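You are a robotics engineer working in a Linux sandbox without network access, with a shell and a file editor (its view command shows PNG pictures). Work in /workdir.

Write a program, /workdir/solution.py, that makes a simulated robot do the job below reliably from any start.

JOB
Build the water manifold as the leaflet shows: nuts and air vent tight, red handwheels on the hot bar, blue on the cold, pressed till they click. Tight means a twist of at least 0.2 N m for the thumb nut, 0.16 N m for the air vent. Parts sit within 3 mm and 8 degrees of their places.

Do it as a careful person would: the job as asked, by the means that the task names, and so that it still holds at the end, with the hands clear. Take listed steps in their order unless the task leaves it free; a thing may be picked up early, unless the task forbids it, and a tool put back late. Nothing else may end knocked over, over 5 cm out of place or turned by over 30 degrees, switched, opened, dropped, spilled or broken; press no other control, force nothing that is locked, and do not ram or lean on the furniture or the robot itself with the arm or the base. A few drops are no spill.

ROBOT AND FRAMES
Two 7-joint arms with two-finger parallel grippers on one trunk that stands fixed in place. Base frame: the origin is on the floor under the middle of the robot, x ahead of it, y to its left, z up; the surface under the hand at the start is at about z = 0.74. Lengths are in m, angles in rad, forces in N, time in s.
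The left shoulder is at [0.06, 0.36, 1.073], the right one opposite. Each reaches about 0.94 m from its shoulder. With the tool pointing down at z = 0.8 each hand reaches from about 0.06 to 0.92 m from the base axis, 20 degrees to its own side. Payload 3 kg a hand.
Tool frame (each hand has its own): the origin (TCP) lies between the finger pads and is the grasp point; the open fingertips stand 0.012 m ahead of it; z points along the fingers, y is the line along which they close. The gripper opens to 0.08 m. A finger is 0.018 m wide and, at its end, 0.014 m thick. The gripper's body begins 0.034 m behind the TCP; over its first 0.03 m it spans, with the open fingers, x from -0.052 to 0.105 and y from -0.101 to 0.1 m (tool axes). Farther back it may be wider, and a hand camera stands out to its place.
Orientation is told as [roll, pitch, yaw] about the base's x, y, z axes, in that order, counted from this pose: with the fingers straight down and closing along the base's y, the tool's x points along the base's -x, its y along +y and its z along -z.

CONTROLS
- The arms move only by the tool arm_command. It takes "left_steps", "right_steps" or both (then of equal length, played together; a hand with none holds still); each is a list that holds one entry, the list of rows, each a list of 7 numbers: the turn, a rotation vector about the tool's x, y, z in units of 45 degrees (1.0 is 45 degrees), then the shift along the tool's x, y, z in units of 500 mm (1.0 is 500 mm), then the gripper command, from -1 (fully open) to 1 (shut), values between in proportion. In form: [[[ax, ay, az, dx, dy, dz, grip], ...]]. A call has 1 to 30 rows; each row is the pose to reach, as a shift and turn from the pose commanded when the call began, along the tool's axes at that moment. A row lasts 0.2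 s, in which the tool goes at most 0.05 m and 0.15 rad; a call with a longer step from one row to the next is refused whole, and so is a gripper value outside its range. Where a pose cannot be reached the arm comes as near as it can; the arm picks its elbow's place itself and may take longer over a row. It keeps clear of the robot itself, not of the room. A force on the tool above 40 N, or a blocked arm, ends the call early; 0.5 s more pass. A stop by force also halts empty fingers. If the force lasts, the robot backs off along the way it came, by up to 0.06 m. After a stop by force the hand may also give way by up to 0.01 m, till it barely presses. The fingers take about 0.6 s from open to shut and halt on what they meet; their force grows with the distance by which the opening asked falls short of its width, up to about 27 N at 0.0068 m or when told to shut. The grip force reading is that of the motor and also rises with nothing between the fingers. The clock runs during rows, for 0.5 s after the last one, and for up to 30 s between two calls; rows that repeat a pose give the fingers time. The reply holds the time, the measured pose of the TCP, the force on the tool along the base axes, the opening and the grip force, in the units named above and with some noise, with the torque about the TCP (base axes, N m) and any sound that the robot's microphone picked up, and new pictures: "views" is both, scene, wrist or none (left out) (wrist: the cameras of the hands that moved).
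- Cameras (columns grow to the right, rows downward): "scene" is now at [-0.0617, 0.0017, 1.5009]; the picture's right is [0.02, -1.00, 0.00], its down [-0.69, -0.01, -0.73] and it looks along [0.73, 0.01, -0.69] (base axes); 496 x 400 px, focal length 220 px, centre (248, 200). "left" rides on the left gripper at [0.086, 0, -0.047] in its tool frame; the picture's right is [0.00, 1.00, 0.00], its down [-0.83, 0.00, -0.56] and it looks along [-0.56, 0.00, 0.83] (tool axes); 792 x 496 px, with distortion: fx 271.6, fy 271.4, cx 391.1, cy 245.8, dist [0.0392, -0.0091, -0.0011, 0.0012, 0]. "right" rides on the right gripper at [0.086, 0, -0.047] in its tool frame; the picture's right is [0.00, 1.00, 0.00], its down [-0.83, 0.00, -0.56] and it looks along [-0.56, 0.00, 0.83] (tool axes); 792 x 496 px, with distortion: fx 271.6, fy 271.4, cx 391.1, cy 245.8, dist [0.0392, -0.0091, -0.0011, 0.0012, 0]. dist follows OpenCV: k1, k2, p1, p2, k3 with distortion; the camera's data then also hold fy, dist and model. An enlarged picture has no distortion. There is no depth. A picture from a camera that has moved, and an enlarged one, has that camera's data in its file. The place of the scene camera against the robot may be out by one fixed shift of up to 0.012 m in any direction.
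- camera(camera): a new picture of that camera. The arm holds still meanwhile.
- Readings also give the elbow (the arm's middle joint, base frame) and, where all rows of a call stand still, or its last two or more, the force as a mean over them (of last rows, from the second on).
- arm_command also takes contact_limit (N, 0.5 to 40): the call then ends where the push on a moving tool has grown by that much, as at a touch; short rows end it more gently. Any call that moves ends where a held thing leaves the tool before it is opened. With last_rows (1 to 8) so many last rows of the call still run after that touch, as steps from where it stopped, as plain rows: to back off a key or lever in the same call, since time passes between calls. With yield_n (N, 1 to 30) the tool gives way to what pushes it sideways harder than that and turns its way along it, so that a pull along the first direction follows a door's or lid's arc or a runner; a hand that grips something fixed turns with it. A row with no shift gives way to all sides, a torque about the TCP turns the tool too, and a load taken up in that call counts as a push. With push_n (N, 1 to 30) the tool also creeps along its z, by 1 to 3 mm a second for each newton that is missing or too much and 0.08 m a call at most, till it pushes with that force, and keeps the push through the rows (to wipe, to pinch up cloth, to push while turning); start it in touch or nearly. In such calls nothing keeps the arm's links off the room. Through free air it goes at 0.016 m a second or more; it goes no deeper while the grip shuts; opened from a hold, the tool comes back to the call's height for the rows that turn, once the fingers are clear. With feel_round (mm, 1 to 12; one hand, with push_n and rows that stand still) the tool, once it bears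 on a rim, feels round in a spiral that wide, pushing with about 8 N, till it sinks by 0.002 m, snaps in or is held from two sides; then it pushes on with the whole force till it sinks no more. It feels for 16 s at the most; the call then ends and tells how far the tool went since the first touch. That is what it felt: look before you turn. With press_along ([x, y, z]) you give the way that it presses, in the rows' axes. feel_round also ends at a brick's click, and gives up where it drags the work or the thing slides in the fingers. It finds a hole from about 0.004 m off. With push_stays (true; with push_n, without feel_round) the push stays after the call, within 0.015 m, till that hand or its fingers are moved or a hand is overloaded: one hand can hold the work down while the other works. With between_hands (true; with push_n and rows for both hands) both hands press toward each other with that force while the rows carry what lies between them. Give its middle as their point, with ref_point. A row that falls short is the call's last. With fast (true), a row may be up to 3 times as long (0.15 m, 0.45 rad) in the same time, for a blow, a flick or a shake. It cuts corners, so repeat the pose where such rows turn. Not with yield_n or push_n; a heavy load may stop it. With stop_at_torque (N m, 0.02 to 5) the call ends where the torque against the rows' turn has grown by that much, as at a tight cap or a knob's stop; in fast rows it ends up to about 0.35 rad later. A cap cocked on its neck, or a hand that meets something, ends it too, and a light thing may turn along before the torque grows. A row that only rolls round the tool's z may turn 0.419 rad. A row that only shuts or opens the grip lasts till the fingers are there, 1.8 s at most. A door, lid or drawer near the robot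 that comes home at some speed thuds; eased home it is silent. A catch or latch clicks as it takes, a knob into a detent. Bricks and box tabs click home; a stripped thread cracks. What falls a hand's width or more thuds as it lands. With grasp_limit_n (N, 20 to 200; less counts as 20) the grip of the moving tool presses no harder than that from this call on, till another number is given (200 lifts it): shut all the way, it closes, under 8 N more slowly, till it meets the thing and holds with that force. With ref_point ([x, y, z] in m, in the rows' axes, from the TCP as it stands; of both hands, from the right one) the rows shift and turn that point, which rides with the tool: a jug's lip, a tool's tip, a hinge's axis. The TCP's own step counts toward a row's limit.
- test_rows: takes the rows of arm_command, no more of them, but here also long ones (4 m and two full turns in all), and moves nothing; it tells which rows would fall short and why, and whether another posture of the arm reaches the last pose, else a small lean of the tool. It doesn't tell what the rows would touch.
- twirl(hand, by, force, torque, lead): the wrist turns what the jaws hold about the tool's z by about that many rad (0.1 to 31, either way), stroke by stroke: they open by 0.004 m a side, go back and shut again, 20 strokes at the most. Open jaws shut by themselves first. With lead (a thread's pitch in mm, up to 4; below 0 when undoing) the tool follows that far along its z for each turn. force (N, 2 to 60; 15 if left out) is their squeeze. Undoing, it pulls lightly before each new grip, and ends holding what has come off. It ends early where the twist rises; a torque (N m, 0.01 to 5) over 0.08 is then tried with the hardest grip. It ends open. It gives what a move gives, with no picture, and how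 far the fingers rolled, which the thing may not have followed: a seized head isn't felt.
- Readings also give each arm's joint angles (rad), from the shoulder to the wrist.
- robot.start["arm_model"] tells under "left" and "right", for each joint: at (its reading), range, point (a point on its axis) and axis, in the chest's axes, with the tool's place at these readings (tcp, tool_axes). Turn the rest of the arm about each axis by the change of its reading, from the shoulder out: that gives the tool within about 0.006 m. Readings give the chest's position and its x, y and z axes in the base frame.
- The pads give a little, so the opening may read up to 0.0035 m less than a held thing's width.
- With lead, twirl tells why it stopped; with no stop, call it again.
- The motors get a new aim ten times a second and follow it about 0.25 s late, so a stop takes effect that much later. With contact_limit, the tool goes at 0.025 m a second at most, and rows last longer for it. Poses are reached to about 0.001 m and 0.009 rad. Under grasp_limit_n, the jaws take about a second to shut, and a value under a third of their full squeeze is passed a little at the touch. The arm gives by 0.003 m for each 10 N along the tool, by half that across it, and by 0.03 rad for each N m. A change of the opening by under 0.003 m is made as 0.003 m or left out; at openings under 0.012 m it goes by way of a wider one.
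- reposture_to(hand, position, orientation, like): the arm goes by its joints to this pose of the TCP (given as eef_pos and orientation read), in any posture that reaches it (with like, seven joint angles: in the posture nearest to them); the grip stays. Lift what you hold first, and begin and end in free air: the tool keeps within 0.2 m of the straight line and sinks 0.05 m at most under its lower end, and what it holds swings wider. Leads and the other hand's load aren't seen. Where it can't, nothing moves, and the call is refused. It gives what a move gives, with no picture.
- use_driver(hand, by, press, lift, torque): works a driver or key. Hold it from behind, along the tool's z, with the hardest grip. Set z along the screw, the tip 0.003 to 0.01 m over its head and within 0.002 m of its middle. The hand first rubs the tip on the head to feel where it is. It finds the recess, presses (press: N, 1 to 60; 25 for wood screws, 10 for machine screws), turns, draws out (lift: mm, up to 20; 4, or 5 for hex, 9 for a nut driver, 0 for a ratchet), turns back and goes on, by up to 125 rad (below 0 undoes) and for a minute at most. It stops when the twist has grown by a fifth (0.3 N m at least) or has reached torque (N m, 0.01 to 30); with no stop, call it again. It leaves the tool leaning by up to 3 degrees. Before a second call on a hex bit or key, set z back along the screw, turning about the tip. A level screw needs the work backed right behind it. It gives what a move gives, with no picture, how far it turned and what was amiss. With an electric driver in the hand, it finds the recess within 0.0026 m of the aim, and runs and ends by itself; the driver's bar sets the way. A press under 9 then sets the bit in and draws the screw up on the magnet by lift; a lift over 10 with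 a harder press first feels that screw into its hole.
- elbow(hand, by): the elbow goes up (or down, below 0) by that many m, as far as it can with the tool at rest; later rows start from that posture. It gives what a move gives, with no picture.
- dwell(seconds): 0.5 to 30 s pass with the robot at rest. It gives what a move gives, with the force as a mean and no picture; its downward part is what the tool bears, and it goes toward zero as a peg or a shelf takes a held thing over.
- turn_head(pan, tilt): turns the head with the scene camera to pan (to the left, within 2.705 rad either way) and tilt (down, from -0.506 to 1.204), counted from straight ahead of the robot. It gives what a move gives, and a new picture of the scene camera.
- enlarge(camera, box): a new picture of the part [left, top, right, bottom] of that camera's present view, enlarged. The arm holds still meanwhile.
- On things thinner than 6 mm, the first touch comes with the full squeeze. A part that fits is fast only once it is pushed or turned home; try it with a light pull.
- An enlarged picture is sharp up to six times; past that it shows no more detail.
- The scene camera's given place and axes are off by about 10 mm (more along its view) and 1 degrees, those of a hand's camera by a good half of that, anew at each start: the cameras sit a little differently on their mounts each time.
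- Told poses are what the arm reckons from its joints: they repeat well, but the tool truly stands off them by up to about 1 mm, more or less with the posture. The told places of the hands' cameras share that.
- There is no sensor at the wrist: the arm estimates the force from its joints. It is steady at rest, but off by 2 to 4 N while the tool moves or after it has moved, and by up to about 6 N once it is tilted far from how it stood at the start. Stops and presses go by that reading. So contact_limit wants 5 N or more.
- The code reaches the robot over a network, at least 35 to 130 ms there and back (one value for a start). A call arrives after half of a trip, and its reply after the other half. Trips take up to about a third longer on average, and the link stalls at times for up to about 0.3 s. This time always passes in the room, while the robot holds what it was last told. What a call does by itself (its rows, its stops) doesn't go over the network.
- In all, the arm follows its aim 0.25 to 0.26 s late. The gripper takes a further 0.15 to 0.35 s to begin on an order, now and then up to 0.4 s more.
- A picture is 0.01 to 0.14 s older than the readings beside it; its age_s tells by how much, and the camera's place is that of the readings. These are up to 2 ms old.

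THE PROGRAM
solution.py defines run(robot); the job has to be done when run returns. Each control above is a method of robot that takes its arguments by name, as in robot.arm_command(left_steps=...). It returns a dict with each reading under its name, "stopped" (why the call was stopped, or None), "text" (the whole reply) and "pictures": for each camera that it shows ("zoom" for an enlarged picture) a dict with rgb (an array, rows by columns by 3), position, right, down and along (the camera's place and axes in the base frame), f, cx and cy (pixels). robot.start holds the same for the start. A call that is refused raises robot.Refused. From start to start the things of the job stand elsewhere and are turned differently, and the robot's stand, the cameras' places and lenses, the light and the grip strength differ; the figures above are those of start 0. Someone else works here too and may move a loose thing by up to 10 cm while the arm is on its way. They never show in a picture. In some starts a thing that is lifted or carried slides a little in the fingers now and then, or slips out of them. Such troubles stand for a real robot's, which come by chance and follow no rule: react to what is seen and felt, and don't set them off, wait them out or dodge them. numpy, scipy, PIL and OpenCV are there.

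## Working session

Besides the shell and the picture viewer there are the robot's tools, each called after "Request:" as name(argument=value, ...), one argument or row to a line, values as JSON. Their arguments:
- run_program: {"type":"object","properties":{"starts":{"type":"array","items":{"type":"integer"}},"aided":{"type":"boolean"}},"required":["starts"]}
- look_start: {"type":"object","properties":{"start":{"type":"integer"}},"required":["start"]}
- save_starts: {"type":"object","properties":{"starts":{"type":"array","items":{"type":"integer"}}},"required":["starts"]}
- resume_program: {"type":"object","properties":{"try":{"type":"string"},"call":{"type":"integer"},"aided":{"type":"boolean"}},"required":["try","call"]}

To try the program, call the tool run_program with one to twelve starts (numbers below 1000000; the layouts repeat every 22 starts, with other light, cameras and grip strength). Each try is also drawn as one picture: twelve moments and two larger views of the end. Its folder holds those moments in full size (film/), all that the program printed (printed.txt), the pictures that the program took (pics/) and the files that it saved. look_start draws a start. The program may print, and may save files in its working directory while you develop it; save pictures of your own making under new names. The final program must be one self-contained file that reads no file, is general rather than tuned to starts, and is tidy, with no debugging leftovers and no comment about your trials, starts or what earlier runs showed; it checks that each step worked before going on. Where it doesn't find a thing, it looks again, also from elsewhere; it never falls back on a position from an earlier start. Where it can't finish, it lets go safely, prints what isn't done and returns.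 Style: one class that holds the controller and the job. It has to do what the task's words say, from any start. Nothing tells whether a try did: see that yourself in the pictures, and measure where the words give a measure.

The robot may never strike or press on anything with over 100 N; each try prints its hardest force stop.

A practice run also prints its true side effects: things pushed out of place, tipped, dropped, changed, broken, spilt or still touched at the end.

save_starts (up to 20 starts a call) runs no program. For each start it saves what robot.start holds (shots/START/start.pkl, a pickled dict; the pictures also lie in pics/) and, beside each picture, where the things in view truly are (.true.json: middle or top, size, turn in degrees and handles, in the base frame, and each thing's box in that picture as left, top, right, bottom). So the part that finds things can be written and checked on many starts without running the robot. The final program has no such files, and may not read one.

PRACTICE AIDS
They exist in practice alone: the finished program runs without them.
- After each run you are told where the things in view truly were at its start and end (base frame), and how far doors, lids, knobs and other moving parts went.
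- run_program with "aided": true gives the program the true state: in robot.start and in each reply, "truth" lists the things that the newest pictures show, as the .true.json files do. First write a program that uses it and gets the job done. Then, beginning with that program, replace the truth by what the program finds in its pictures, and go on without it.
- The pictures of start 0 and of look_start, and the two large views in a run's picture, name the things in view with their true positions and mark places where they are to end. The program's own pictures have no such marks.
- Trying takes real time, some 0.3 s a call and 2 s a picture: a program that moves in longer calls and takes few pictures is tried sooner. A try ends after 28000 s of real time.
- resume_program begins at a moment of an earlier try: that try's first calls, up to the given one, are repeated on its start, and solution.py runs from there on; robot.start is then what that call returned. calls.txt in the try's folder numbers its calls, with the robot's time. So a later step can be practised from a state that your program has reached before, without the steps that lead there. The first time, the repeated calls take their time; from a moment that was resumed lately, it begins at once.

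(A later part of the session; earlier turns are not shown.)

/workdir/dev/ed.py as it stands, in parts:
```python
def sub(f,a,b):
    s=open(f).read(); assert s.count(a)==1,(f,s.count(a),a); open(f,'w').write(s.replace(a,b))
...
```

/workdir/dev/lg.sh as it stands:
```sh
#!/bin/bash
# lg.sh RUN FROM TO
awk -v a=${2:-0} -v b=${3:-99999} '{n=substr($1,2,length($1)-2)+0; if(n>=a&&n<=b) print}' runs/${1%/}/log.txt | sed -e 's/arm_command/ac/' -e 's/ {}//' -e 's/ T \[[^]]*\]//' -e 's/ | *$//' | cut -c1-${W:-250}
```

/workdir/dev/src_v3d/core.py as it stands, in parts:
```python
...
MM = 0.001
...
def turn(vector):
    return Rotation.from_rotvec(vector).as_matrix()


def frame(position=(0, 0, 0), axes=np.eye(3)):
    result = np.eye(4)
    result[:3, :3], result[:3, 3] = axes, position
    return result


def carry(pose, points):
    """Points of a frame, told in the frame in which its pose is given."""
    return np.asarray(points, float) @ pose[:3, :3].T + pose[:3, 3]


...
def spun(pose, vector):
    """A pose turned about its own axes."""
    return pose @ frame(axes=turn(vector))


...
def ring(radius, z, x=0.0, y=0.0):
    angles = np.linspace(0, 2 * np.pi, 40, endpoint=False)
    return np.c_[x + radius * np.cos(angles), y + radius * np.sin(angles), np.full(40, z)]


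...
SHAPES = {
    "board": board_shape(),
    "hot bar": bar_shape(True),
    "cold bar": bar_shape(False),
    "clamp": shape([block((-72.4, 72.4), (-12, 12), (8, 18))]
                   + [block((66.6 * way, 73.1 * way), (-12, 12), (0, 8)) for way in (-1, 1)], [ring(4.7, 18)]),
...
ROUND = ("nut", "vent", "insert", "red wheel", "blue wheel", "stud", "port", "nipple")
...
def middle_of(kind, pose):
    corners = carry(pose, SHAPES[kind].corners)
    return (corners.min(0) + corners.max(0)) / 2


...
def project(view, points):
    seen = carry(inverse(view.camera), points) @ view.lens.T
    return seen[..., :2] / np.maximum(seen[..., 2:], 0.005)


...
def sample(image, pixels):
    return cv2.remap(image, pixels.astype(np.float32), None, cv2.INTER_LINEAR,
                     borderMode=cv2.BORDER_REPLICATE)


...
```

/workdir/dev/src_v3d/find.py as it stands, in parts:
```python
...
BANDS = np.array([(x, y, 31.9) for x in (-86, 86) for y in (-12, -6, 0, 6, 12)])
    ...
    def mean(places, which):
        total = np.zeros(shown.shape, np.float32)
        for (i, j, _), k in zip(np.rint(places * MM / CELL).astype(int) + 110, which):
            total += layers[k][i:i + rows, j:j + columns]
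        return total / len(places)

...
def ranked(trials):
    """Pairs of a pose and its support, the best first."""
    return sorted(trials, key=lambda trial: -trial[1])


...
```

View /workdir/v/a.png

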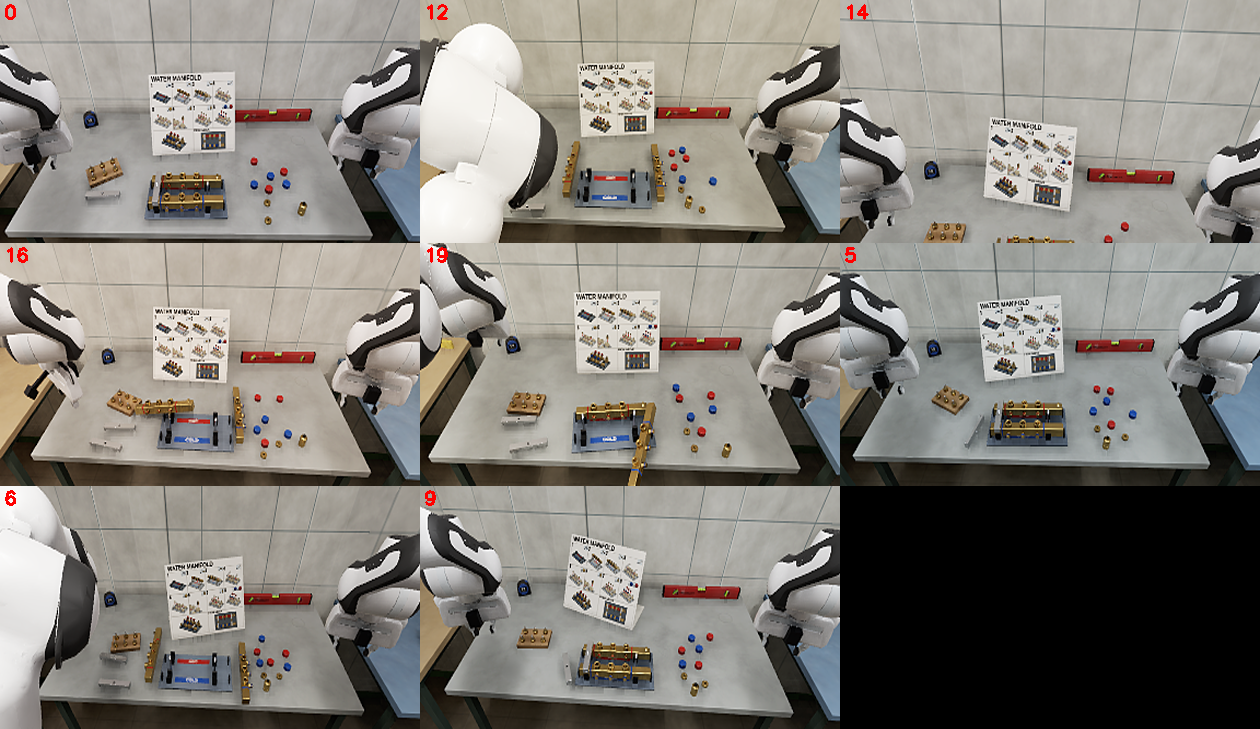

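```bash
cd /workdir; W=190 dev/lg.sh 034_start12 85 151 | grep -vE "^\[[0-9]*\] ac |spotted" | head -40; echo; W=190 dev/lg.sh 034_start6 123 245 | grep -vE "^\[[0-9]*\] ac |spotted|strays" | head -50
```

```text
[85] TRUTH [([-204.0, 112.0, 35.0], -68.0, 89)]
[85]   strays hot bar [([0.799, 0.292, 0.763], [0.0, 0.0, 1.0], 4), ([0.811, 0.261, 0.763], [0.0, 0.0, 1.0], 3), ([0.861, 0.131, 0.763], [0.0, 0.0, 1.0], 1)]
[90]   recognised hot bar [0.8106 0.2626 0.772 ] [0.93 0.37 0.03] foot 0.0 sup 0.87
[90] > plan hot bar left grip 13 [0.7864 0.2719 0.7649] (0.05, 2.1) (0.0, 3.28) cost 42.2 [0.7915 0.2411 0.7559]
[92]   fit hot bar [0.7861 0.2727 0.7647] d [-0.22  0.78 -0.15] turn [0.    0.    0.001] sup 0.77
[94]   fit hot bar [0.7863 0.2718 0.7635] d [ 0.13 -0.94 -1.42] turn [-0.    -0.    -0.001] sup 0.78
[97]   fit hot bar [0.7864 0.2719 0.7639] d [ 0.53 -0.74 -1.01] turn [0.004 0.002 0.   ] sup 0.79
[97]   fit hot bar [0.7864 0.2719 0.7638] d [ 0.53 -0.74 -1.01] turn [0.004 0.002 0.   ] sup 0.78
[100]   fit hot bar [0.7931 0.2413 0.7693] d [ 1.    0.17 -0.78] turn [-0.     0.001  0.   ] sup 0.76
[100]   fit hot bar [0.7931 0.2413 0.7692] d [ 0.97  0.16 -0.83] turn [-0.     0.002  0.   ] sup 0.77
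[101] > lower 0.0
[106] TRUTH [([-203.0, 108.0, 25.0], 0.0, 90)]
[106]   strays hot bar [([0.811, 0.248, 0.763], [0.0, 0.0, 1.0], 3), ([0.778, 0.266, 0.763], [0.0, 0.0, 1.0], 3)]
[111]   recognised hot bar [0.81   0.2481 0.7634] [0.   0.02 1.  ] foot 0.0 sup 0.53
[117]   recognised hot bar [0.8102 0.2479 0.7636] [0.   0.04 1.  ] foot 0.0 sup 0.52
[117] > plan hot bar left grip 1 [0.7935 0.2568 0.7406] (0.0, 3.27) (0.0, 2.01) cost 5.4 LAST
[119]   fit board [0.7035 0.0595 0.7389] d [ 0.32 -0.73 -1.12] turn [ 0.     0.    -0.001] sup 0.88
[121]   fit hot bar [0.7935 0.256  0.7403] d [ 0.04 -0.78 -0.21] turn [-0.     0.     0.003] sup 0.5
[123]   fit hot bar [0.7917 0.2558 0.7399] d [-1.85 -0.18 -0.65] turn [ 0.    -0.     0.002] sup 0.3
[123] TROUBLE the hot bar is not where it was
[128]   fit board [0.7036 0.0599 0.7398] d [ 0.37 -0.35 -0.24] turn [0. 0. 0.] sup 0.86
[128]   fit board [0.7036 0.0599 0.7398] d [ 1.56 -0.1  -0.25] turn [ 0.  0. -0.] sup 0.87
[128]   fit board [0.7037 0.0433 0.7398] d [ 1.66  1.3  -0.23] turn [0.    0.    0.001] sup 0.5
[128]   fit board [0.658  0.06   0.7399] d [ 0.02 -0.03 -0.09] turn [0.    0.    0.009] sup 0.24
[128] ===== hot bar
[130] > plan cold bar right grip 2 [ 0.7849 -0.1659  0.7399] (0.0, 0.23) (0.0, 2.15) cost 12.3 LAST
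[134] TRUTH [([-203.0, 108.0, 25.0], 0.0, 90)]
[134]   strays hot bar [([0.811, 0.247, 0.763], [0.0, 0.0, 1.0], 3), ([0.778, 0.266, 0.763], [0.0, 0.0, 1.0], 2)]
[139]   recognised hot bar [0.81   0.2476 0.7634] [-0.    0.02  1.  ] foot 0.0 sup 0.53
[145]   recognised hot bar [0.8102 0.2478 0.7634] [0.   0.03 1.  ] foot 0.0 sup 0.51
[145] > plan hot bar left grip 1 [0.7935 0.2565 0.7405] (-0.0, 3.27) (0.0, 2.01) cost 5.2 LAST
[147]   fit board [0.7037 0.0596 0.7387] d [ 0.11 -0.26 -1.28] turn [ 0.     0.    -0.002] sup 0.86
[149]   fit hot bar [0.7935 0.2566 0.7403] d [-0.05  0.13 -0.19] turn [ 0. -0. -0.] sup 0.46
[151]   fit hot bar [0.7954 0.2573 0.7404] d [ 1.93  0.65 -0.1 ] turn [0.    0.    0.001] sup 0.31
[151] TROUBLE the hot bar is not where it was
[151] LOST hot bar

[123] TRUTH [([-210.0, 89.0, 25.0], -60.0, 90)]
[128]   recognised hot bar [0.7895 0.2744 0.7658] [0.87 0.5  0.01] foot 0.0 sup 0.83
[128] > plan hot bar left grip 13 [0.7652 0.2808 0.7563] (0.0, 2.22) (0.0, 3.26) cost 41.7 [0.7755 0.2571 0.7559]
[130]   fit hot bar [0.7645 0.2815 0.7561] d [-0.72  0.7  -0.22] turn [-0.    -0.    -0.001] sup 0.8
[132]   fit hot bar [0.7647 0.2815 0.7555] d [ 0.18  0.   -0.79] turn [0.    0.    0.001] sup 0.73
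[135]   fit hot bar [0.7647 0.2812 0.7559] d [ 0.28 -0.19 -0.51] turn [0.001 0.001 0.   ] sup 0.78
[135]   fit hot bar [0.7645 0.2815 0.7559] d [ 0.12  0.08 -0.49] turn [-0. -0. -0.] sup 0.74
[139]   fit hot bar [0.7753 0.2568 0.7697] d [ 0.22  0.16 -0.57] turn [ 0.     0.001 -0.   ] sup 0.76
[139]   fit hot bar [0.7752 0.2568 0.7698] d [ 0.16  0.2  -0.51] turn [ 0.     0.001 -0.   ] sup 0.79
[140] > lower 1.1
[145] TRUTH [([-211.0, 89.0, 25.0], 0.0, 90)]
[150]   recognised hot bar [0.7929 0.2634 0.765 ] [0.01 0.02 1.  ] foot 0.0 sup 0.51
[156]   recognised hot bar [0.7595 0.2813 0.7639] [-0.01  0.02  1.  ] foot 0.0 sup 0.44
[162]   recognised hot bar [0.8012 0.2661 0.8356] [-0.07  0.14 -0.99] foot 62.3 sup 0.39
[164] TRUTH [([-211.0, 89.0, 25.0], 0.0, 90)]
[169]   recognised hot bar [0.7925 0.2629 0.7649] [-0.    0.13  0.99] foot 0.0 sup 0.39
[175]   recognised hot bar [0.7927 0.2634 0.7634] [-0.    0.02  1.  ] foot 0.0 sup 0.5
[181]   recognised hot bar [0.8949 0.2637 0.7633] [-0.  0.  1.] foot 0.0 sup 0.24
[184] TRUTH [([-211.0, 89.0, 25.0], 0.0, 90)]
[191]   recognised hot bar [0.7596 0.282  0.7638] [0.   0.04 1.  ] foot 0.0 sup 0.41
[197]   recognised hot bar [0.7925 0.2634 0.7639] [-0.01  0.03  1.  ] foot 0.0 sup 0.5
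[199] TRUTH [([-211.0, 89.0, 25.0], 0.0, 90)]
[204]   recognised hot bar [0.7928 0.2634 0.7632] [-0.    0.01  1.  ] foot 0.0 sup 0.5
[210]   recognised hot bar [0.7513 0.0288 0.7717] [-1.    0.    0.02] foot 5.6 sup 0.29
[217]   recognised hot bar [0.76   0.2816 0.7639] [0.01 0.03 1.  ] foot 0.0 sup 0.42
[220] TRUTH [([-211.0, 89.0, 25.0], 0.0, 90)]
[222] TRUTH [([-211.0, 89.0, 25.0], 0.0, 90)]
[224] TRUTH [([-211.0, 89.0, 25.0], 0.0, 90)]
[224] TROUBLE no hot bar is to be seen
[226]   fit board [0.7033 0.0684 0.7397] d [-0.17 -0.44 -0.28] turn [0.    0.    0.001] sup 0.8
[226]   fit board [0.7033 0.0683 0.7397] d [ 1.32  0.35 -0.28] turn [0.    0.    0.009] sup 0.79
[226]   fit board [0.7031 0.0357 0.7398] d [ 1.11  1.7  -0.19] turn [ 0.     0.    -0.007] sup 0.29
[226]   fit board [0.7027 0.0126 0.7398] d [ 0.7   0.58 -0.22] turn [0.    0.    0.005] sup 0.31
[226] ===== hot bar
[228] > plan cold bar right grip 4 [ 0.695  -0.1747  0.7398] (0.15, 0.3) (0.15, 2.17) cost 2.7 LAST
[231] TRUTH [([-212.0, 90.0, 25.0], 0.0, 90)]
[236]   recognised hot bar [0.7927 0.2635 0.7634] [0.   0.02 1.  ] foot 0.0 sup 0.5
[242]   recognised hot bar [0.7929 0.2792 0.7658] [-0.01  1.   -0.  ] foot 0.0 sup 0.79
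[242] > plan hot bar left grip 48 [0.7765 0.2565 0.7565] (0.79, 4.8) (-0.49, 4.75) cost 34.0 [0.7755 0.3215 0.74  ]
[244]   fit hot bar [0.7758 0.2559 0.7566] d [-0.67 -0.62  0.09] turn [-0.    -0.    -0.006] sup 0.68
[244] TROUBLE the hot bar has moved
[244] LOST hot bar
```

```bash
cd /workdir && cat src/find.py
```

```text
# ---------------------------------------------------------------- finding things

TABLE, FRONT = 0.74, 0.55  # the height of the table's top and the place of its near edge
CELL = 2 * MM
FLOOR_PLAN = np.stack(np.meshgrid(np.arange(0.5, 1.0, CELL), np.arange(-0.7, 0.76, CELL), [0.0],
                                  indexing="ij"), -1)[:, :, 0]
LABELS = {"red": oblong((-80, 80), (38, 62), 12) * MM, "blue": oblong((-80, 80), (-62, -38), 12) * MM}
BAR_TOP = [oblong((-89, 89), (-15.5, 15.5), 31.8)]
BANDS = np.array([(x, y, 31.9) for x in (-86, 86) for y in (-12, -6, 0, 6, 12)])

# What a thing shows from above: its edges, its colour and spots that have it, the turns to try.
TOPS = {
    "board": ([oblong((-153, 186), (-91.5, 91.5), 12)], None, None, np.arange(-2.3, -0.8, 0.02)),
    "hot bar": (BAR_TOP, "reddish", BANDS, np.arange(0, 3.14, 0.025)),
    "cold bar": (BAR_TOP, "bluish", BANDS, np.arange(0, 3.14, 0.025)),
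    "clamp": ([oblong((-72.4, 72.4), (-12, 12), 18), ring(4.7, 18)[::3]], "steel",
              np.outer([-60, -40, -20, 20, 40, 60], X), np.arange(0, 3.14, 0.04)),
    "holder": ([oblong((-75, 75), (-50, 50), 15)], "brass", ring(35, 0)[::4], np.arange(0, 3.14, 0.04)),
    "nut": ([ring(13.3, 13.6), ring(4.4, 13.6)], "brass", ring(9, 0)[::4], [0]),
    "vent": ([ring(13.5, 40), ring(5.5, 40)[::2]], "dark", ring(1.5, 0)[::10], [0]),
    "insert": ([ring(11.2, 27.5)], "brass", ring(8.5, 0)[::4], [0]),
    "red wheel": ([ring(16, 15.5)], "red", ring(11, 0)[::4], [0]),
    "blue wheel": ([ring(16, 15.5)], "blue", ring(11, 0)[::4], [0]),
}
PAINT = {"hot bar": ("reddish", BANDS), "cold bar": ("bluish", BANDS),
         "red wheel": ("red", ring(8, 11)), "blue wheel": ("blue", ring(8, 11))}
SLOTS = np.array([(x, y, 2.3) for x in (-50, 0, 50) for y in (-25, 25)]) * MM
STOCK = {"hot bar": 1, "cold bar": 1, "holder": 1, "clamp": 2, "red wheel": 3, "blue wheel": 3,
         "vent": 1, "nut": 2, "insert": 6}
LEVELS = np.array([0, 13, 35, 58]) * MM


def table_tint(view):
    pixels = project(view, FLOOR_PLAN[40:230:5, 100:650:5] + TABLE * Z)
    return np.median(sample(view.tint, pixels)[in_picture(view, pixels)], axis=0)


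def has_colour(tint, colour):
    """Where a tint, counted from that of the table, is of this colour."""
    light, redder, yellower = np.moveaxis(tint, -1, 0)
    return {"red": (redder > 0.6) & (yellower < 0.3), "blue": redder + yellower < -0.6,
            "reddish": (redder > 0.25) & (redder - yellower > 0.25), "bluish": redder + yellower < -0.25,
            "brass": (redder + yellower > 0.42) & (yellower > 0.18) | (light > 0.15) & (yellower > 0.04),
            "steel": (np.abs(redder + yellower) < 0.2) & (light > -0.7), "dark": light < -0.7}[colour]


def has_paint(view, kind, pose):
    """Whether a thing shows the colour that tells it from its like, on one half at least."""
    if kind not in PAINT:
        return True
    colour, spots = PAINT[kind]
    tint = sample(view.tint, project(view, carry(pose, spots * MM)).reshape(2, -1, 2)) - view.white
    return has_colour(tint, colour).mean(1).max() > 0.7


def wrong_way_up(view, kind, pose):
    """Whether a wheel shows its dark bore where this pose has its cap, or the other way round."""
    facing = unit(view.eye - pose[:3, 3]) @ pose[:3, 2]
    if not kind.endswith("wheel") or abs(facing) < 0.55:
        return False
    rings = [project(view, carry(pose, ring(radius, 17 * (facing > 0)) * MM)) for radius in (2, 9)]
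    middle, rim = np.median(sample(view.tint, np.array(rings))[..., 0], axis=1)
    return (middle < rim - 0.4) == (facing > 0)


def covered(view, things, level):
    """The pixels that these things take up, as far as they stand out over a level."""
    mask = np.zeros(view.rgb.shape[:2], np.uint8)
    for solid in (carry(each.pose, solid) for each in things for solid in SHAPES[each.kind].solids):
        if solid[:, 2].max() > TABLE + level + 3 * MM:
            pixels = project(view, solid).clip(-9000, 9000)
            cv2.fillConvexPoly(mask, cv2.convexHull(np.rint(pixels).astype(np.int32)), 1)
    return mask


def side_of(kind, pose):
    """What a round part that lies in this pose shows from above, told as in TOPS."""
    solids = [carry(pose, solid) / MM for solid in SHAPES[kind].solids]
    loops = [oblong(*np.c_[solid.min(0), solid.max(0)][:2], pose[2, 3] / MM) for solid in solids]
    spots = (loops[0] + loops[0].mean(0)) / 2
    return loops, "brass" if kind == "vent" else TOPS[kind][1], spots, np.arange(0, 6.28, 0.15)


def candidates(view, kind, known, level=0.0, lying=False):
    """Rough poses on a level over the table, away from known things, that look most like such a thing."""
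    stance = resting(kind, LYING, 0 * Z) if lying else frame()
    loops, colour, spots, turns = side_of(kind, stance) if lying else TOPS[kind]
    pixels = project(view, FLOOR_PLAN + (TABLE + level + loops[0][0, 2] * MM) * Z)
    blur = 0.3 * np.linalg.norm(pixels[120, 350] - pixels[120, 351]).clip(2, 8)
    tint = sample(cv2.GaussianBlur(view.tint, (0, 0), blur), pixels) - view.white
    shown = in_picture(view, pixels) & (sample(covered(view, known, level), pixels) == 0)
    shown = cv2.erode(shown.astype(np.uint8), np.ones((3, 3))).astype(np.float32)
    slopes = np.gradient(tint, axis=(0, 1))
    strengths = [np.linalg.norm(np.cos(way) * slopes[1] - np.sin(way) * slopes[0], axis=2)
                 for way in np.arange(8) * np.pi / 8]
    layers = [np.maximum(strengths[k] - strengths[k - 4], 0) for k in range(8)]
    layers = [layer / (layer + 0.04) for layer in layers] + [has_colour(tint, colour or "dark")]
    layers = [np.pad(layer * shown, 110).astype(np.float32) for layer in layers]
    points, ways = [], []
    for loop in loops:
        for start, end in zip(loop, np.roll(loop, -1, 0)):
            pieces = int(np.linalg.norm(end - start) / (3 if lying else 10)) + 1
            points += [start + (end - start) * (k + 0.5) / pieces for k in range(pieces)]
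            ways += [heading(end - start)] * pieces
    rows, columns = shown.shape

    def mean(places, which):
        total = np.zeros(shown.shape, np.float32)
        for (i, j, _), k in zip(np.rint(places * MM / CELL).astype(int) + 110, which):
            total += layers[k][i:i + rows, j:j + columns]
        return total / len(places)

    best, best_turn = np.zeros(shown.shape), np.zeros(shown.shape)
    for angle in turns:
        axes = turn(angle * Z)
        merit = mean(np.array(points) @ axes.T, np.rint((np.array(ways) + angle) * 8 / np.pi).astype(int) % 8)
        if colour:
            merit *= 0.3 + 0.7 * mean(spots @ axes.T, [8] * len(spots))
        best_turn[merit > best] = angle
        best = np.maximum(best, merit)
    found = []
    while len(found) < 3 and best.max() > 0.2:
        i, j = np.unravel_index(best.argmax(), best.shape)
        found.append(frame(FLOOR_PLAN[i, j] + (TABLE + level) * Z, turn(best_turn[i, j] * Z)) @ stance)
        best[max(i - 7, 0):i + 8, max(j - 7, 0):j + 8] = 0
    if kind.endswith("bar"):
        found += [spun(pose, np.pi * Z) for pose in found]
    return found


def ranked(trials):
    """Pairs of a pose and its support, the best first."""
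    return sorted(trials, key=lambda trial: -trial[1])


def settle(view, kind, pose, doubt=2 * MM, blockers=()):
    """The pose of a thing that rests about here, and how well the view bears it out."""
    swivel = 2 * doubt / extent(kind) * (kind not in ROUND or abs(pose[2, 2]) < 0.9)
    slack = [doubt, doubt, 0.3 * MM, 0, 0, swivel]
    return fit([view], SHAPES[kind], pose, slack, blockers, frame(middle_of(kind, pose)))


def empty_slots(things):
    """The places for inserts in the holder, as far as none of these things stands in them."""
    slots = [each.pose @ frame(slot) for each in things if each.kind == "holder" for slot in SLOTS]
    return [slot for slot in slots if all(gap(slot, each.pose) > 0.012 for each in things)]


def spot_things(view, wanted, known, earlier):
    """Finds the wanted number of each kind of thing, the large ones first.

    For those that the view doesn't show, the places where they were seen earlier are kept."""
    found = []
    for kind, count in wanted.items():
        slots = empty_slots(known + found) if kind == "insert" else []
        poses = [pose for pose, support in (settle(view, kind, slot) for slot in slots) if support > 0.6]
        while len(poses) < count:
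            others = known + found + [thing(kind, pose) for pose in poses]
            trials = [settle(view, kind, pose) for pose in candidates(view, kind, others)]
            trials = [(pose, support) for pose, support in trials
                      if support > 0.6 and has_paint(view, kind, pose) and pose[0, 3] > FRONT + 0.015]
            if not trials:
                break
            poses.append(ranked(trials)[0][0])
        unseen = [each.pose for each in earlier
                  if each.kind == kind and all(gap(each.pose, pose) > 0.02 for pose in poses)]
        poses += sorted(unseen, key=lambda pose: -gap(pose, view.camera))
        found += [thing(kind, pose) for pose in poses[:count]]
    return found


def strays(view, kind, known, seat):
    """Where a part that has got away may have come to rest: groups of rough poses, the likeliest first."""
    poses = [pose for level in LEVELS for lying in {False, kind in ROUND}
             for pose in candidates(view, kind, known, level, lying)]
    trials = [settle(view, kind, pose) for pose in poses] + [settle(view, kind, seat, blockers=screens(known))]
    groups = []
    for pose, support in ranked(trials):
        if support > 0.3 and has_paint(view, kind, pose) and stretch(pose) < 0.9:
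            ray = unit(middle_of(kind, pose) - view.eye)
            group = next((group for group in groups if np.linalg.norm(group.ray - ray) < 0.04), None)
            if group is None:
                groups.append(group := SimpleNamespace(ray=ray, poses=[]))
            group.poses.append(pose)
    return [group.poses for group in groups]


def odd_stances(kind, axes):
    """Ways in which a part may lie aslant or toppled, in two lots, the likelier first."""
    if kind in ROUND:
        return [[turn(step * np.pi / 5 * Z) @ turn(tilt * Y) for tilt in tilts for step in range(10)]
                for tilts in ((0.4, 0.8), (1.25, 1.57, 2.2))]
    ends, slope = (0, np.pi) if kind.endswith("bar") else (0,), 0.018 / extent(kind)
    return [[turn((heading(axes[:, 0]) + end) * Z) @ turn(step * slope * Y) @ turn(angle * X)
             for end in ends for step in range(-2, 3) for angle in angles]
            for angles in ((0, -0.4, 0.4), (-0.9, 0.9, -1.57, 1.57, np.pi))]


def recognise(views, kind, guesses, blockers):
    """The pose near these rough ones, either way up and perhaps aslant, that close views bear out best."""
    sway = 5 * MM / extent(kind)
    level = [3 * MM, 3 * MM, 5 * MM, 0, 0, sway]
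    aslant = [2 * MM] * 3 + [sway] * 3 if kind in ROUND else [3 * MM, 4 * MM, 5 * MM, 0.12, sway, sway]

    def trial(axes, near, slack):
        middle = middle_of(kind, near)
        pose = frame(middle - middle_of(kind, frame(axes=axes)), axes)
        pivot = frame(middle, axes if slack is aslant else UPRIGHT)
        pose, support = fit(views, SHAPES[kind], pose, slack, blockers, pivot)
        support -= 0.2 * sum(wrong_way_up(view, kind, pose) for view in views)
        support -= 0.3 * (footing(kind, pose)[2] < TABLE - 3.5 * MM)
        return pose, support - 0.08 * (slack is aslant and kind in ROUND and abs(pose[2, 2]) > 0.98)

    flips = (0, -0.27, np.pi) if kind in ROUND else (0,)
    trials = ranked(trial(guess[:3, :3] @ turn(flip * Y), guess, level) for guess in guesses for flip in flips)
    trials = ranked(trials + [trial(pose[:3, :3], pose, aslant) for pose, _ in trials[:6]])
    for stances in odd_stances(kind, trials[0][0][:3, :3]):
        if trials[0][1] < 0.6:
            trials = ranked(trials + [trial(axes, trials[0][0], aslant) for axes in stances])
            trials = ranked(trials + [trial(pose[:3, :3], pose, aslant) for pose, _ in trials[:2]])
    if kind not in ROUND:
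        shifted = [spun(trials[0][0], end * Z) @ frame(0.008 * step * X)
                   for end in (0, np.pi) for step in range(-9, 10)]
        trials = ranked(trials + [trial(pose[:3, :3], pose, aslant) for pose in shifted])
    pose, support = trials[0]
    clearance = footing(kind, pose)[2] - TABLE
    return raised(pose, -clearance * (clearance < 2 * MM)), support


def leaflet_foot(view):
    """The leaflet's pose, from the long straight step between table and paper, and how clearly that is seen."""
    grid = np.stack(np.meshgrid(np.arange(-0.13, 0.13, CELL), np.arange(-0.42, 0.42, 0.005), [0], indexing="ij"), -1)
    trials = []
    for angle in np.arange(-0.45, 0.45, 0.01):
        places = carry(frame((0.99, 0.04, TABLE), turn(angle * Z)), grid[:, :, 0])
        pixels = project(view, places)
        light = sample(view.tint, pixels)[..., 0]
        step = ((light[5:] - light[:-5]) / 0.15).clip(-1, 1) * in_picture(view, pixels[5:])
        merit = cv2.blur(step, (83, 1), borderType=cv2.BORDER_CONSTANT)
        i, j = np.unravel_index(merit.argmax(), merit.shape)
        trials.append((frame(places[i + 2, j], turn(angle * Z)), merit[i, j]))
    return ranked(trials)[0]


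def label_corners(view, colour):
    """Pixels of the corners of the board's label of this colour, or None if it isn't seen whole."""
    mask = has_colour(cv2.GaussianBlur(view.tint, (0, 0), 1) - view.white, colour)
    patches = cv2.findContours(mask.astype(np.uint8), cv2.RETR_EXTERNAL, cv2.CHAIN_APPROX_SIMPLE)[0]
    patches = sorted(patches, key=cv2.contourArea, reverse=True)[:12]
    for halves in itertools.combinations_with_replacement(patches, 2):  # the lettering may cut a label in two
        hull = cv2.convexHull(np.vstack(halves))
        place = sight(view, hull[:, 0], TABLE + 12 * MM) / MM
        width, length = sorted(cv2.minAreaRect(place[:, :2].astype(np.float32))[1])
        quads = (cv2.approxPolyDP(hull, error, True)[:, 0] for error in np.arange(1, 12, 0.5))
        quad = next((quad for quad in quads if len(quad) == 4), None)
        filled = min(map(cv2.contourArea, halves)) > 0.2 * cv2.contourArea(hull)
        if (140 < length < 182 and 16 < width < 31 and place[:, 0].max() < 960 and filled and quad is not None
                and in_picture(view, quad, 7).all()):
            return sharp_corners(view.rgb[..., 0].astype(np.float32) - view.rgb[..., 1 + (colour == "blue")], quad)
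    return None


def sharp_corners(image, quad):
    """The corners of a four-sided patch, to a fraction of a pixel."""
    lines, depths = [], np.arange(-6, 6.01, 0.25)
    for start, end in zip(quad, np.roll(quad, -1, 0)):
        across = unit(end - start)[::-1] * [1, -1]
        stations = start + np.linspace(0.12, 0.88, 40)[:, None] * (end - start)
        profiles = sample(image, stations[:, None] + depths[:, None] * across)
        first, last = profiles[:, :6].mean(1), profiles[:, -6:].mean(1)
        offsets = 0.25 * ((profiles - last[:, None]) / (first - last + 1e-3)[:, None]).sum(1) - 6.125
        edge = stations + offsets.clip(-6, 6)[:, None] * across
        dx, dy, x, y = cv2.fitLine(edge.astype(np.float32), cv2.DIST_WELSCH, 1.0, 0.001, 0.001)[:, 0].astype(float)
        lines.append([-dy, dx, dy * x - dx * y])
    corners = np.cross(np.roll(lines, 1, 0), lines)
    return corners[:, :2] / corners[:, 2:]


def board_from_labels(view):
    corners = [label_corners(view, colour) for colour in LABELS]
    if any(quad is None for quad in corners):
        return None
    red, blue = (sight(view, quad, TABLE + 12 * MM).mean(0) for quad in corners)
    return frame((red + blue) / 2 - 12 * MM * Z, turn((heading(red - blue) - np.pi / 2) * Z))


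def solve_mount(views, board):
    """Where a camera sits on its hand, from views of the labels in many attitudes.

    Gives the mount, the board's pose and the misfit in pixels."""
    sightings = []
    for index, view in enumerate(views):
        for colour, model in LABELS.items():
            corners = label_corners(view, colour)
            if corners is not None:
                expected = project(view, carry(board, model))
                gaps = (expected - expected.mean(0))[:, None] - (corners - corners.mean(0))
                sightings.append((index, model, corners[np.linalg.norm(gaps, axis=2).argmin(1)]))
    if len({index for index, _, _ in sightings}) < len(views) - 2:
        return MOUNT, board, np.inf

    def nudge(amounts):
        return frame(amounts[:3], turn(amounts[3:6]))

    def unpack(values):
        return MOUNT @ nudge(values), board @ frame(values[6:9], turn(values[9] * Z)), values[10:].reshape(-1, 6)

    def misfits(values):
        mount, place, play = unpack(values)
        errors = [project(SimpleNamespace(camera=views[index].hand @ nudge(play[index]) @ mount,
                                          lens=views[index].lens), carry(place, model)) - corners
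                  for index, model, corners in sightings]
        return np.r_[np.ravel(errors) / 0.2, np.ravel(play / np.repeat([0.4 * MM, 0.001], 3))]

    best = least_squares(misfits, np.zeros(10 + 6 * len(views)), loss="soft_l1", x_scale=1e-3, max_nfev=40)
    best = least_squares(misfits, best.x, loss="cauchy", x_scale=1e-3, max_nfev=40)
    return *unpack(best.x)[:2], 0.2 * np.median(np.abs(best.fun[:8 * len(sightings)]))
```

```bash
cd /workdir && sed -n '/^def middle_of/,/^def surroundings/p' src/core.py | head -70; grep -n "def bar_shape" -A22 src/core.py; cat dev/t_rec.py dev/full.py; W=170 dev/lg.sh 034_start16 99 138 | grep -E "recognised|plan"; W=170 dev/lg.sh 034_start19 183 240 | grep -E "recognised|strays"
```

```text
def middle_of(kind, pose):
    corners = carry(pose, SHAPES[kind].corners)
    return (corners.min(0) + corners.max(0)) / 2


def footing(kind, pose):
    """The point under the middle of a thing, level with its lowest part."""
    return np.r_[middle_of(kind, pose)[:2], carry(pose, SHAPES[kind].corners)[:, 2].min()]


def surroundings(kind, pose, margin):
97:def bar_shape(nipple):
98-    solids = [block((-134.9, 167.9), (-15.9, 15.9), (0, 31.8), 1.2)]
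99-    marks = [oblong((x - 2.7, x + 2.7), (-15, 15), 31.9) for x in (-86, 86)]
100-    for x in (-60, 0, 60):
101-        solids.append(lathe([(13.3, 31.8), (13.3, 45.4), (12.8, 45.9)], x))
102-        solids.append(lathe([(7, -34.9), (7, -15.9)], x, 16)[:, [0, 2, 1]])
103-        marks.append(ring(9.6, 45.9, x))
104-    if nipple:
105-        solids.append(lathe([(5.8, 31.8), (5.8, 43), (4.8, 44)], 150))
106-    return shape(solids, marks)
107-
108-
109-def fingers_shape(opening):
110-    solids = []
111-    for way in (-1, 1):
112-        pad, shank, root = (way * (opening / MM / 2 + np.array(span)) for span in ((0, 14), (6, 14), (10, 34)))
113-        solids.append(np.vstack([block((-9, 9), pad, (-6, 9)), oblong((-6.5, 6.5), pad, 11.5)]))
114-        solids.append(np.vstack([oblong((-9, 9), shank, -6), oblong((-11, 11), root, -34)]))
115-    return shape(solids)
116-
117-
118-# The gripper's body, cable box and camera, in the tool frame.
119-PALM = shape([np.vstack([oblong((-22, 22), (-101, 101), -34), block((-32, 32), (-101, 101), (-100, -64))]),
exec(open('/workdir/dev/lib.py').read())
import glob,re
lo=float(sys.argv[1])
for run in sys.argv[2:]:
    run,*only=run.split(':')
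    L=open(run+'/log.txt').read().splitlines()
    logs={int(re.match(r'\[(\d+)',l)[1]):l.strip() for l in L if 'recognised' in l}
    for g in sorted(glob.glob(run+'/guess*.pkl')):
        n=g[-8:-4]; kind,guesses=pickle.load(open(g,'rb')); old=float(logs[int(n)].split()[-1])
        if (only and str(int(n)) not in only) or (not only and old<lo): continue
        vs=[loadview(f'{run}/view_close{n}_{i}.pkl') for i in (0,1)]
        t=time.time(); p,s=recognise(vs,kind,guesses,[])
        print(run[-3:],n,kind,middle_of(kind,p).round(3),p[:3,2].round(2),round(s,2),'| was',logs[int(n)].split(']')[2][1:],old,round(time.time()-t,1),flush=True)
import sys,pickle,time,glob,json; sys.path.insert(0,'/workdir/dev')
exec(''.join(open(f).read() for f in ['/workdir/src/core.py','/workdir/src/arm.py','/workdir/src/find.py','/workdir/src/plan.py',*sorted(glob.glob('/workdir/src/m[0-9].py'))]))
np.set_printoptions(precision=4, suppress=True, linewidth=200)
def log(*a): pass
def load(f):
    b=ManifoldBuilder.__new__(ManifoldBuilder); b.misses=[]; b.__dict__.update(pickle.load(open(f,"rb"))); return b
[105]   recognised hot bar [0.7612 0.1045 0.8048] [ 0.98 -0.16 -0.05] foot 28.9 sup 0.24
[111]   recognised hot bar [0.7705 0.142  0.7945] [ 0.99 -0.16 -0.02] foot 18.2 sup 0.23
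[117]   recognised hot bar [0.7723 0.1436 0.7869] [ 0.99 -0.15  0.04] foot 13.6 sup 0.26
[124]   recognised hot bar [0.7807 0.2164 0.7902] [-0.07 -0.22 -0.97] foot 0.0 sup 0.7
[124] > plan hot bar NONE
[129] > plan cold bar right grip 0 [ 0.792  -0.1426  0.7399] (0.0, 0.28) (0.0, 2.18) cost 1.9 LAST
[138]   recognised hot bar [0.7805 0.2167 0.7912] [-0.1  -0.22 -0.97] foot 0.0 sup 0.65
[138] > plan hot bar NONE
[183]   strays cold bar [([0.605, -0.079, 0.798], [0.0, 0.0, 1.0], 1), ([0.573, -0.072, 0.798], [0.0, 0.0, 1.0], 1)]
[188]   recognised cold bar [ 0.6215 -0.078   0.7821] [-0.28 -0.76  0.59] foot 0.0 sup 0.29
[194]   recognised cold bar [ 0.6661 -0.0894  0.7864] [0.16 0.65 0.74] foot 15.9 sup 0.28
[196]   strays cold bar [([0.611, -0.077, 0.763], [0.0, 0.0, 1.0], 2), ([0.581, -0.065, 0.763], [0.0, 0.0, 1.0], 2), ([0.586, -0.033, 0.821], [0.0, 0.0, 1.0], 1), ([0.618
[201]   recognised cold bar [ 0.5806 -0.0623  0.7829] [-0.34 -0.94  0.04] foot 12.9 sup 0.2
[207]   recognised cold bar [ 0.6644 -0.0765  0.8221] [-0.23 -0.47  0.85] foot 49.7 sup 0.16
[213]   recognised cold bar [ 0.6151 -0.0628  0.8   ] [-0.38 -0.92  0.1 ] foot 32.3 sup 0.21
[215]   strays cold bar []
[218]   strays cold bar [([0.615, -0.067, 0.776], [0.0, 0.0, 1.0], 3), ([0.594, -0.038, 0.798], [0.0, 0.0, 1.0], 1)]
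[224]   recognised cold bar [ 0.6134 -0.0739  0.7714] [-0.16 -0.27  0.95] foot 0.0 sup 0.2
[230]   recognised cold bar [ 0.5869 -0.0465  0.776 ] [-0.4 -0.9 -0.2] foot 6.7 sup 0.24
[232]   strays cold bar []
[235]   strays cold bar []
[237]   strays cold bar []
```

```bash
cd /workdir && grep -n '"clamp":' -A2 src/core.py; sed -n '/^def spun/,/^$/p' src/core.py; python3 - <<'E'
exec(open('dev/ed.py').read())
f='src/find.py'
sub(f,'''    def trial(axes, near, slack):
        middle = middle_of(kind, near)
        pose = frame(middle - middle_of(kind, frame(axes=axes)), axes)
''','''    heart = middle_of(kind, frame()) if kind in ROUND else SHAPES[kind].solids[0].mean(0)

    def trial(axes, near, slack):
        middle = carry(near, heart)
        pose = frame(middle - axes @ heart, axes)
''')
sub(f,'''    if kind not in ROUND:
        shifted = [spun(trials[0][0], end * Z) @ frame(0.008 * step * X)
                   for end in (0, np.pi) for step in range(-9, 10)]
        trials = ranked(trials + [trial(pose[:3, :3], pose, aslant) for pose in shifted])
''','''    if kind not in ROUND:  # a long body looks much the same when it is shifted, rolled over or turned end for end
        for shifts, rolls in (([0], range(4)), (range(-9, 10), [0]), ([0], range(4))):
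            best = trials[0][0]
            trials = ranked(trials + [trial(best[:3, :3] @ turn(end * Z) @ turn(step * np.pi / 2 * X),
                                            best @ frame(0.008 * shift * X), aslant)
                                      for shift in shifts for step in rolls for end in (0, np.pi)])
''')
sub(f,'''aslant = [2 * MM] * 3 + [sway] * 3 if kind in ROUND else [3 * MM, 4 * MM, 5 * MM, 0.12, sway, sway]

''','''aslant = [2 * MM] * 3 + [sway] * 3 if kind in ROUND else [3 * MM, 4 * MM, 5 * MM, 0.12, sway, sway]
''')
sub(f,'''PAINT = {"hot bar": ("reddish", BANDS), "cold bar": ("bluish", BANDS),
         "red wheel": ("red", ring(8, 11)), "blue wheel": ("blue", ring(8, 11))}''','''BAND_FACES = np.array([(BANDS - 16 * Z) @ turn(step * np.pi / 2 * X) + 16 * Z for step in range(4)]).reshape(8, -1, 3)
WHEEL_HALVES = ring(8, 11).reshape(2, -1, 3)
PAINT = {"hot bar": ("reddish", BAND_FACES), "cold bar": ("bluish", BAND_FACES),
         "red wheel": ("red", WHEEL_HALVES), "blue wheel": ("blue", WHEEL_HALVES)}''')
sub(f,'''tells it from its like, on one half at least."""''','''tells it from its like, on one of its patches at least."""''')
sub(f,'''    colour, spots = PAINT[kind]
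    tint = sample(view.tint, project(view, carry(pose, spots * MM)).reshape(2, -1, 2)) - view.white''','''    colour, patches = PAINT[kind]
    tint = sample(view.tint, project(view, carry(pose, patches * MM))) - view.white''')
E
cat > /tmp/r.sh <<'E'
cd /workdir; export OMP_NUM_THREADS=1
python3 dev/t_rec.py 0 runs/034_start12:90:111:139 runs/034_start6:128:150:156:175:242 runs/034_start19 > /tmp/r1.txt 2>&1 &
python3 dev/t_rec.py 0 runs/034_start16 runs/034_start5 runs/034_start9 runs/034_start14 > /tmp/r2.txt 2>&1; wait; cat /tmp/r1.txt /tmp/r2.txt
E
bash /tmp/r.sh
```

```text
126:    "clamp": shape([block((-72.4, 72.4), (-12, 12), (8, 18))]
127-                   + [block((66.6 * way, 73.1 * way), (-12, 12), (0, 8)) for way in (-1, 1)], [ring(4.7, 18)]),
128-    "nut": shape([lathe([(12.9, 3.6), (13.5, 4.2), (13.5, 13.3), (12.9, 13.9)]), lathe([(8.5, 0), (8.5, 3.6)])],
def spun(pose, vector):
    """A pose turned about its own axes."""
    return pose @ frame(axes=turn(vector))
Still running in the background as job /tmp/bash_jobs.1000/ecfe8814737a (pid 10525).
```

```bash
cat /tmp/r1.txt /tmp/r2.txt | cut -c1-150
```

```text
t12 0090 hot bar [0.811 0.263 0.772] [0.93 0.37 0.04] 0.88 | was [0.93 0.37 0.03 0.87 20.0
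t12 0111 hot bar [0.81  0.263 0.765] [ 0.01  1.   -0.  ] 0.78 | was [0.   0.02 1.   0.53 20.0
t12 0139 hot bar [0.81  0.263 0.766] [ 0.01  1.   -0.01] 0.75 | was [-0.    0.02  1.   0.53 20.7
rt6 0128 hot bar [0.789 0.275 0.766] [0.87 0.5  0.01] 0.81 | was [0.87 0.5  0.01 0.83 20.4
rt6 0150 hot bar [0.793 0.279 0.765] [-0.01  1.   -0.  ] 0.74 | was [0.01 0.02 1.   0.51 19.4
rt6 0156 hot bar [0.759 0.266 0.766] [ 0.01 -1.    0.01] 0.54 | was [-0.01  0.02  1.   0.44 20.1
rt6 0175 hot bar [0.793 0.279 0.765] [-0.01  1.    0.  ] 0.76 | was [-0.    0.02  1.   0.5 21.0
rt6 0242 hot bar [0.793 0.279 0.766] [-0.01  1.   -0.  ] 0.79 | was [-0.01  1.   -0.   0.79 20.6
t19 0100 hot bar [0.87  0.295 0.763] [0. 0. 1.] 0.75 | was [0. 0. 1. 0.75 8.6
t19 0120 hot bar [0.809 0.296 0.763] [0. 0. 1.] 0.69 | was [0. 0. 1. 0.69 8.6
t19 0147 hot bar [0.738 0.24  0.797] [-0.02  0.12  0.99] 0.84 | was [-0.01  0.12  0.99 0.81 13.7
t19 0188 cold bar [ 0.667 -0.089  0.783] [-0.01  0.47  0.88] 0.42 | was [-0.28 -0.76  0.59 0.29 19.4
t19 0194 cold bar [ 0.575 -0.07   0.774] [0.18 0.81 0.57] 0.26 | was [0.16 0.65 0.74 0.28 19.8
t19 0201 cold bar [ 0.61  -0.072  0.765] [-0.01  0.03  1.  ] 0.21 | was [-0.34 -0.94  0.04 0.2 18.8
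t19 0207 cold bar [ 0.612 -0.071  0.765] [-0.01 -0.07  1.  ] 0.21 | was [-0.23 -0.47  0.85 0.16 18.7
t19 0213 cold bar [ 0.638 -0.071  0.814] [ 0.07  0.02 -1.  ] 0.21 | was [-0.38 -0.92  0.1  0.21 18.7
t19 0224 cold bar [ 0.552 -0.054  0.764] [0.03 0.07 1.  ] 0.2 | was [-0.16 -0.27  0.95 0.2 19.7
t19 0230 cold bar [ 0.582 -0.053  0.783] [-0.31 -0.72  0.63] 0.2 | was [-0.4 -0.9 -0.2 0.24 19.9
t19 0246 cold bar [ 0.685 -0.094  0.791] [ 0.07 -0.43 -0.9 ] 0.57 | was [0.11 0.71 0.7  0.32 19.2
t19 0252 cold bar [ 0.575 -0.067  0.781] [-0.27 -0.79  0.55] 0.28 | was [0.1  0.68 0.72 0.32 20.5
t19 0259 cold bar [ 0.58  -0.063  0.767] [-0.01 -0.11  0.99] 0.2 | was [-0.05 -0.39  0.92 0.18 21.6
t19 0265 cold bar [ 0.615 -0.06   0.785] [-0.25 -0.41  0.87] 0.21 | was [-0.35 -0.93  0.08 0.2 21.8
t19 0271 cold bar [ 0.572 -0.062  0.792] [-0.33 -0.93 -0.17] 0.22 | was [-0.34 -0.92 -0.19 0.25 22.1
t19 0282 cold bar [ 0.61  -0.081  0.769] [-0.17 -0.34  0.93] 0.19 | was [-0.01  0.09  1.   0.2 23.0
t19 0288 cold bar [ 0.577 -0.065  0.767] [-0.44 -0.9  -0.02] 0.2 | was [0.02 0.03 1.   0.19 22.5
t16 0105 hot bar [0.771 0.175 0.775] [-0.97  0.14 -0.19] 0.22 | was [ 0.98 -0.16 -0.05 0.24 19.1
t16 0111 hot bar [0.773 0.166 0.79 ] [-0.04 -0.09 -1.  ] 0.25 | was [ 0.99 -0.16 -0.02 0.23 19.0
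t16 0117 hot bar [0.769 0.128 0.791] [ 0.08 -0.08 -0.99] 0.24 | was [ 0.99 -0.15  0.04 0.26 19.2
t16 0124 hot bar [0.776 0.217 0.795] [0.15 0.21 0.97] 0.82 | was [-0.07 -0.22 -0.97 0.7 18.5
t16 0138 hot bar [0.766 0.174 0.8  ] [-0.98  0.18  0.07] 0.37 | was [-0.1  -0.22 -0.97 0.65 18.4
rt5 0105 hot bar [0.773 0.214 0.786] [0.15 0.12 0.98] 0.28 | was [0.16 0.1  0.98 0.27 17.9
rt5 0111 hot bar [0.771 0.164 0.78 ] [-0.07 -0.05 -1.  ] 0.26 | was [-0.13 -0.13 -0.98 0.26 18.6
rt5 0116 hot bar [0.779 0.214 0.792] [-0.11 -0.22 -0.97] 0.5 | was [-0.03 -0.08 -1.   0.27 18.8
rt5 0123 hot bar [0.772 0.214 0.796] [0.16 0.21 0.96] 0.64 | was [-0.93  0.14  0.34 0.3 21.2
rt5 0129 hot bar [0.775 0.246 0.782] [-0.21 -0.11 -0.97] 0.28 | was [ 0.99 -0.11  0.01 0.21 19.0
rt5 0135 hot bar [0.773 0.171 0.801] [ 0.99 -0.16 -0.04] 0.55 | was [-0.98  0.15  0.16 0.33 17.8
rt5 0142 hot bar [0.777 0.245 0.79 ] [-0.98  0.15  0.09] 0.23 | was [0.13 0.19 0.97 0.4 19.7
rt5 0148 hot bar [0.776 0.169 0.771] [ 0.99 -0.13  0.02] 0.25 | was [ 0.98 -0.16 -0.09 0.27 18.1
rt5 0154 hot bar [0.775 0.246 0.771] [-0.08  0.07 -0.99] 0.27 | was [-0.98  0.16  0.11 0.23 17.9
rt5 0165 hot bar [0.772 0.214 0.797] [0.13 0.22 0.97] 0.58 | was [0.08 0.15 0.99 0.27 19.0
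rt5 0170 hot bar [0.781 0.248 0.773] [ 0.1 -0.   1. ] 0.28 | was [0.2  0.05 0.98 0.3 18.0
rt5 0188 hot bar [0.772 0.214 0.797] [0.17 0.22 0.96] 0.68 | was [-0.39  0.21  0.9  0.28 19.5
rt5 0194 hot bar [0.778 0.215 0.792] [-0.11 -0.23 -0.97] 0.66 | was [ 0.11  0.09 -0.99 0.24 18.5
rt5 0200 hot bar [0.771 0.163 0.766] [-0.18  0.03 -0.98] 0.23 | was [ 0.98 -0.14 -0.12 0.24 18.4
rt5 0207 hot bar [0.778 0.217 0.77 ] [-0.08  0.01  1.  ] 0.25 | was [0.08 0.22 0.97 0.44 20.0
rt5 0213 hot bar [0.777 0.245 0.783] [-0.94  0.07  0.33] 0.26 | was [0.1  0.1  0.99 0.26 19.7
rt5 0219 hot bar [0.761 0.243 0.769] [0.2  0.04 0.98] 0.21 | was [-1.    0.06  0.02 0.29 19.9
rt5 0226 hot bar [0.776 0.214 0.785] [0.07 0.13 0.99] 0.25 | was [0.09 0.16 0.98 0.29 21.1
rt5 0232 hot bar [0.779 0.248 0.775] [0.22 0.05 0.97] 0.28 | was [-0.15 -0.   -0.99 0.27 22.4
rt5 0238 hot bar [0.773 0.214 0.797] [0.15 0.22 0.96] 0.64 | was [0.07 0.16 0.98 0.29 22.4
rt5 0249 hot bar [0.774 0.155 0.77 ] [-0.08  0.    1.  ] 0.23 | was [0.08 0.14 0.99 0.25 21.3
rt5 0254 hot bar [0.78  0.247 0.774] [0.2  0.04 0.98] 0.29 | was [0.15 0.21 0.97 0.57 19.0
rt5 0298 cold bar [ 0.643 -0.144  0.767] [-0.15 -0.36  0.92] 0.81 | was [-0.15 -0.36  0.92 0.8 13.3
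rt5 0318 cold bar [ 0.809 -0.168  0.763] [0. 0. 1.] 0.73 | was [-0.   -0.01  1.   0.78 9.0
rt5 0363 clamp [0.711 0.45  0.815] [-0.05 -0.01 -1.  ] 0.3 | was [-0.26 -0.02  0.97 0.32 9.5
rt5 0369 clamp [0.714 0.421 0.806] [-0.09 -0.01  1.  ] 0.37 | was [-0.1  -0.01  0.99 0.33 9.6
rt5 0375 clamp [0.676 0.302 0.753] [-0.    0.13  0.99] 0.46 | was [-0.28 -0.95  0.15 0.84 8.9
rt9 0105 hot bar [0.755 0.177 0.795] [-0.48 -0.15  0.87] 0.83 | was [-0.48 -0.15  0.87 0.83 13.7
rt9 0125 hot bar [0.792 0.265 0.763] [0. 0. 1.] 0.71 | was [0. 0. 1. 0.71 9.2
rt9 0171 cold bar [0.644 0.016 0.792] [-0.01  0.05  1.  ] 0.81 | was [-0.01  0.05  1.   0.81 9.4
rt9 0215 clamp [0.687 0.273 0.75 ] [ 0.02 -0.07  1.  ] 0.87 | was [ 0.01 -0.06  1.   0.88 5.0
rt9 0234 clamp [0.745 0.523 0.749] [0. 0. 1.] 0.91 | was [0. 0. 1. 0.91 5.5
t14 0105 hot bar [0.776 0.24  0.776] [-0.   -0.02  1.  ] 0.72 | was [ 0.   -0.02  1.   0.72 9.8
t14 0146 cold bar [ 0.644 -0.152  0.763] [0. 0. 1.] 0.74 | was [0. 0. 1. 0.74 8.2
t14 0166 cold bar [ 0.808 -0.184  0.763] [0. 0. 1.] 0.78 | was [0. 0. 1. 0.78 8.0
t14 0183 cold bar [ 0.734 -0.163  0.763] [0. 0. 1.] 0.74 | was [0. 0. 1. 0.74 8.3
t14 0203 cold bar [ 0.809 -0.184  0.763] [0. 0. 1.] 0.73 | was [-0. -0.  1. 0.73 7.8
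t14 0248 clamp [0.663 0.303 0.751] [ 0.01 -0.1  -0.99] 0.77 | was [ 0.03 -0.12 -0.99 0.77 9.2
```

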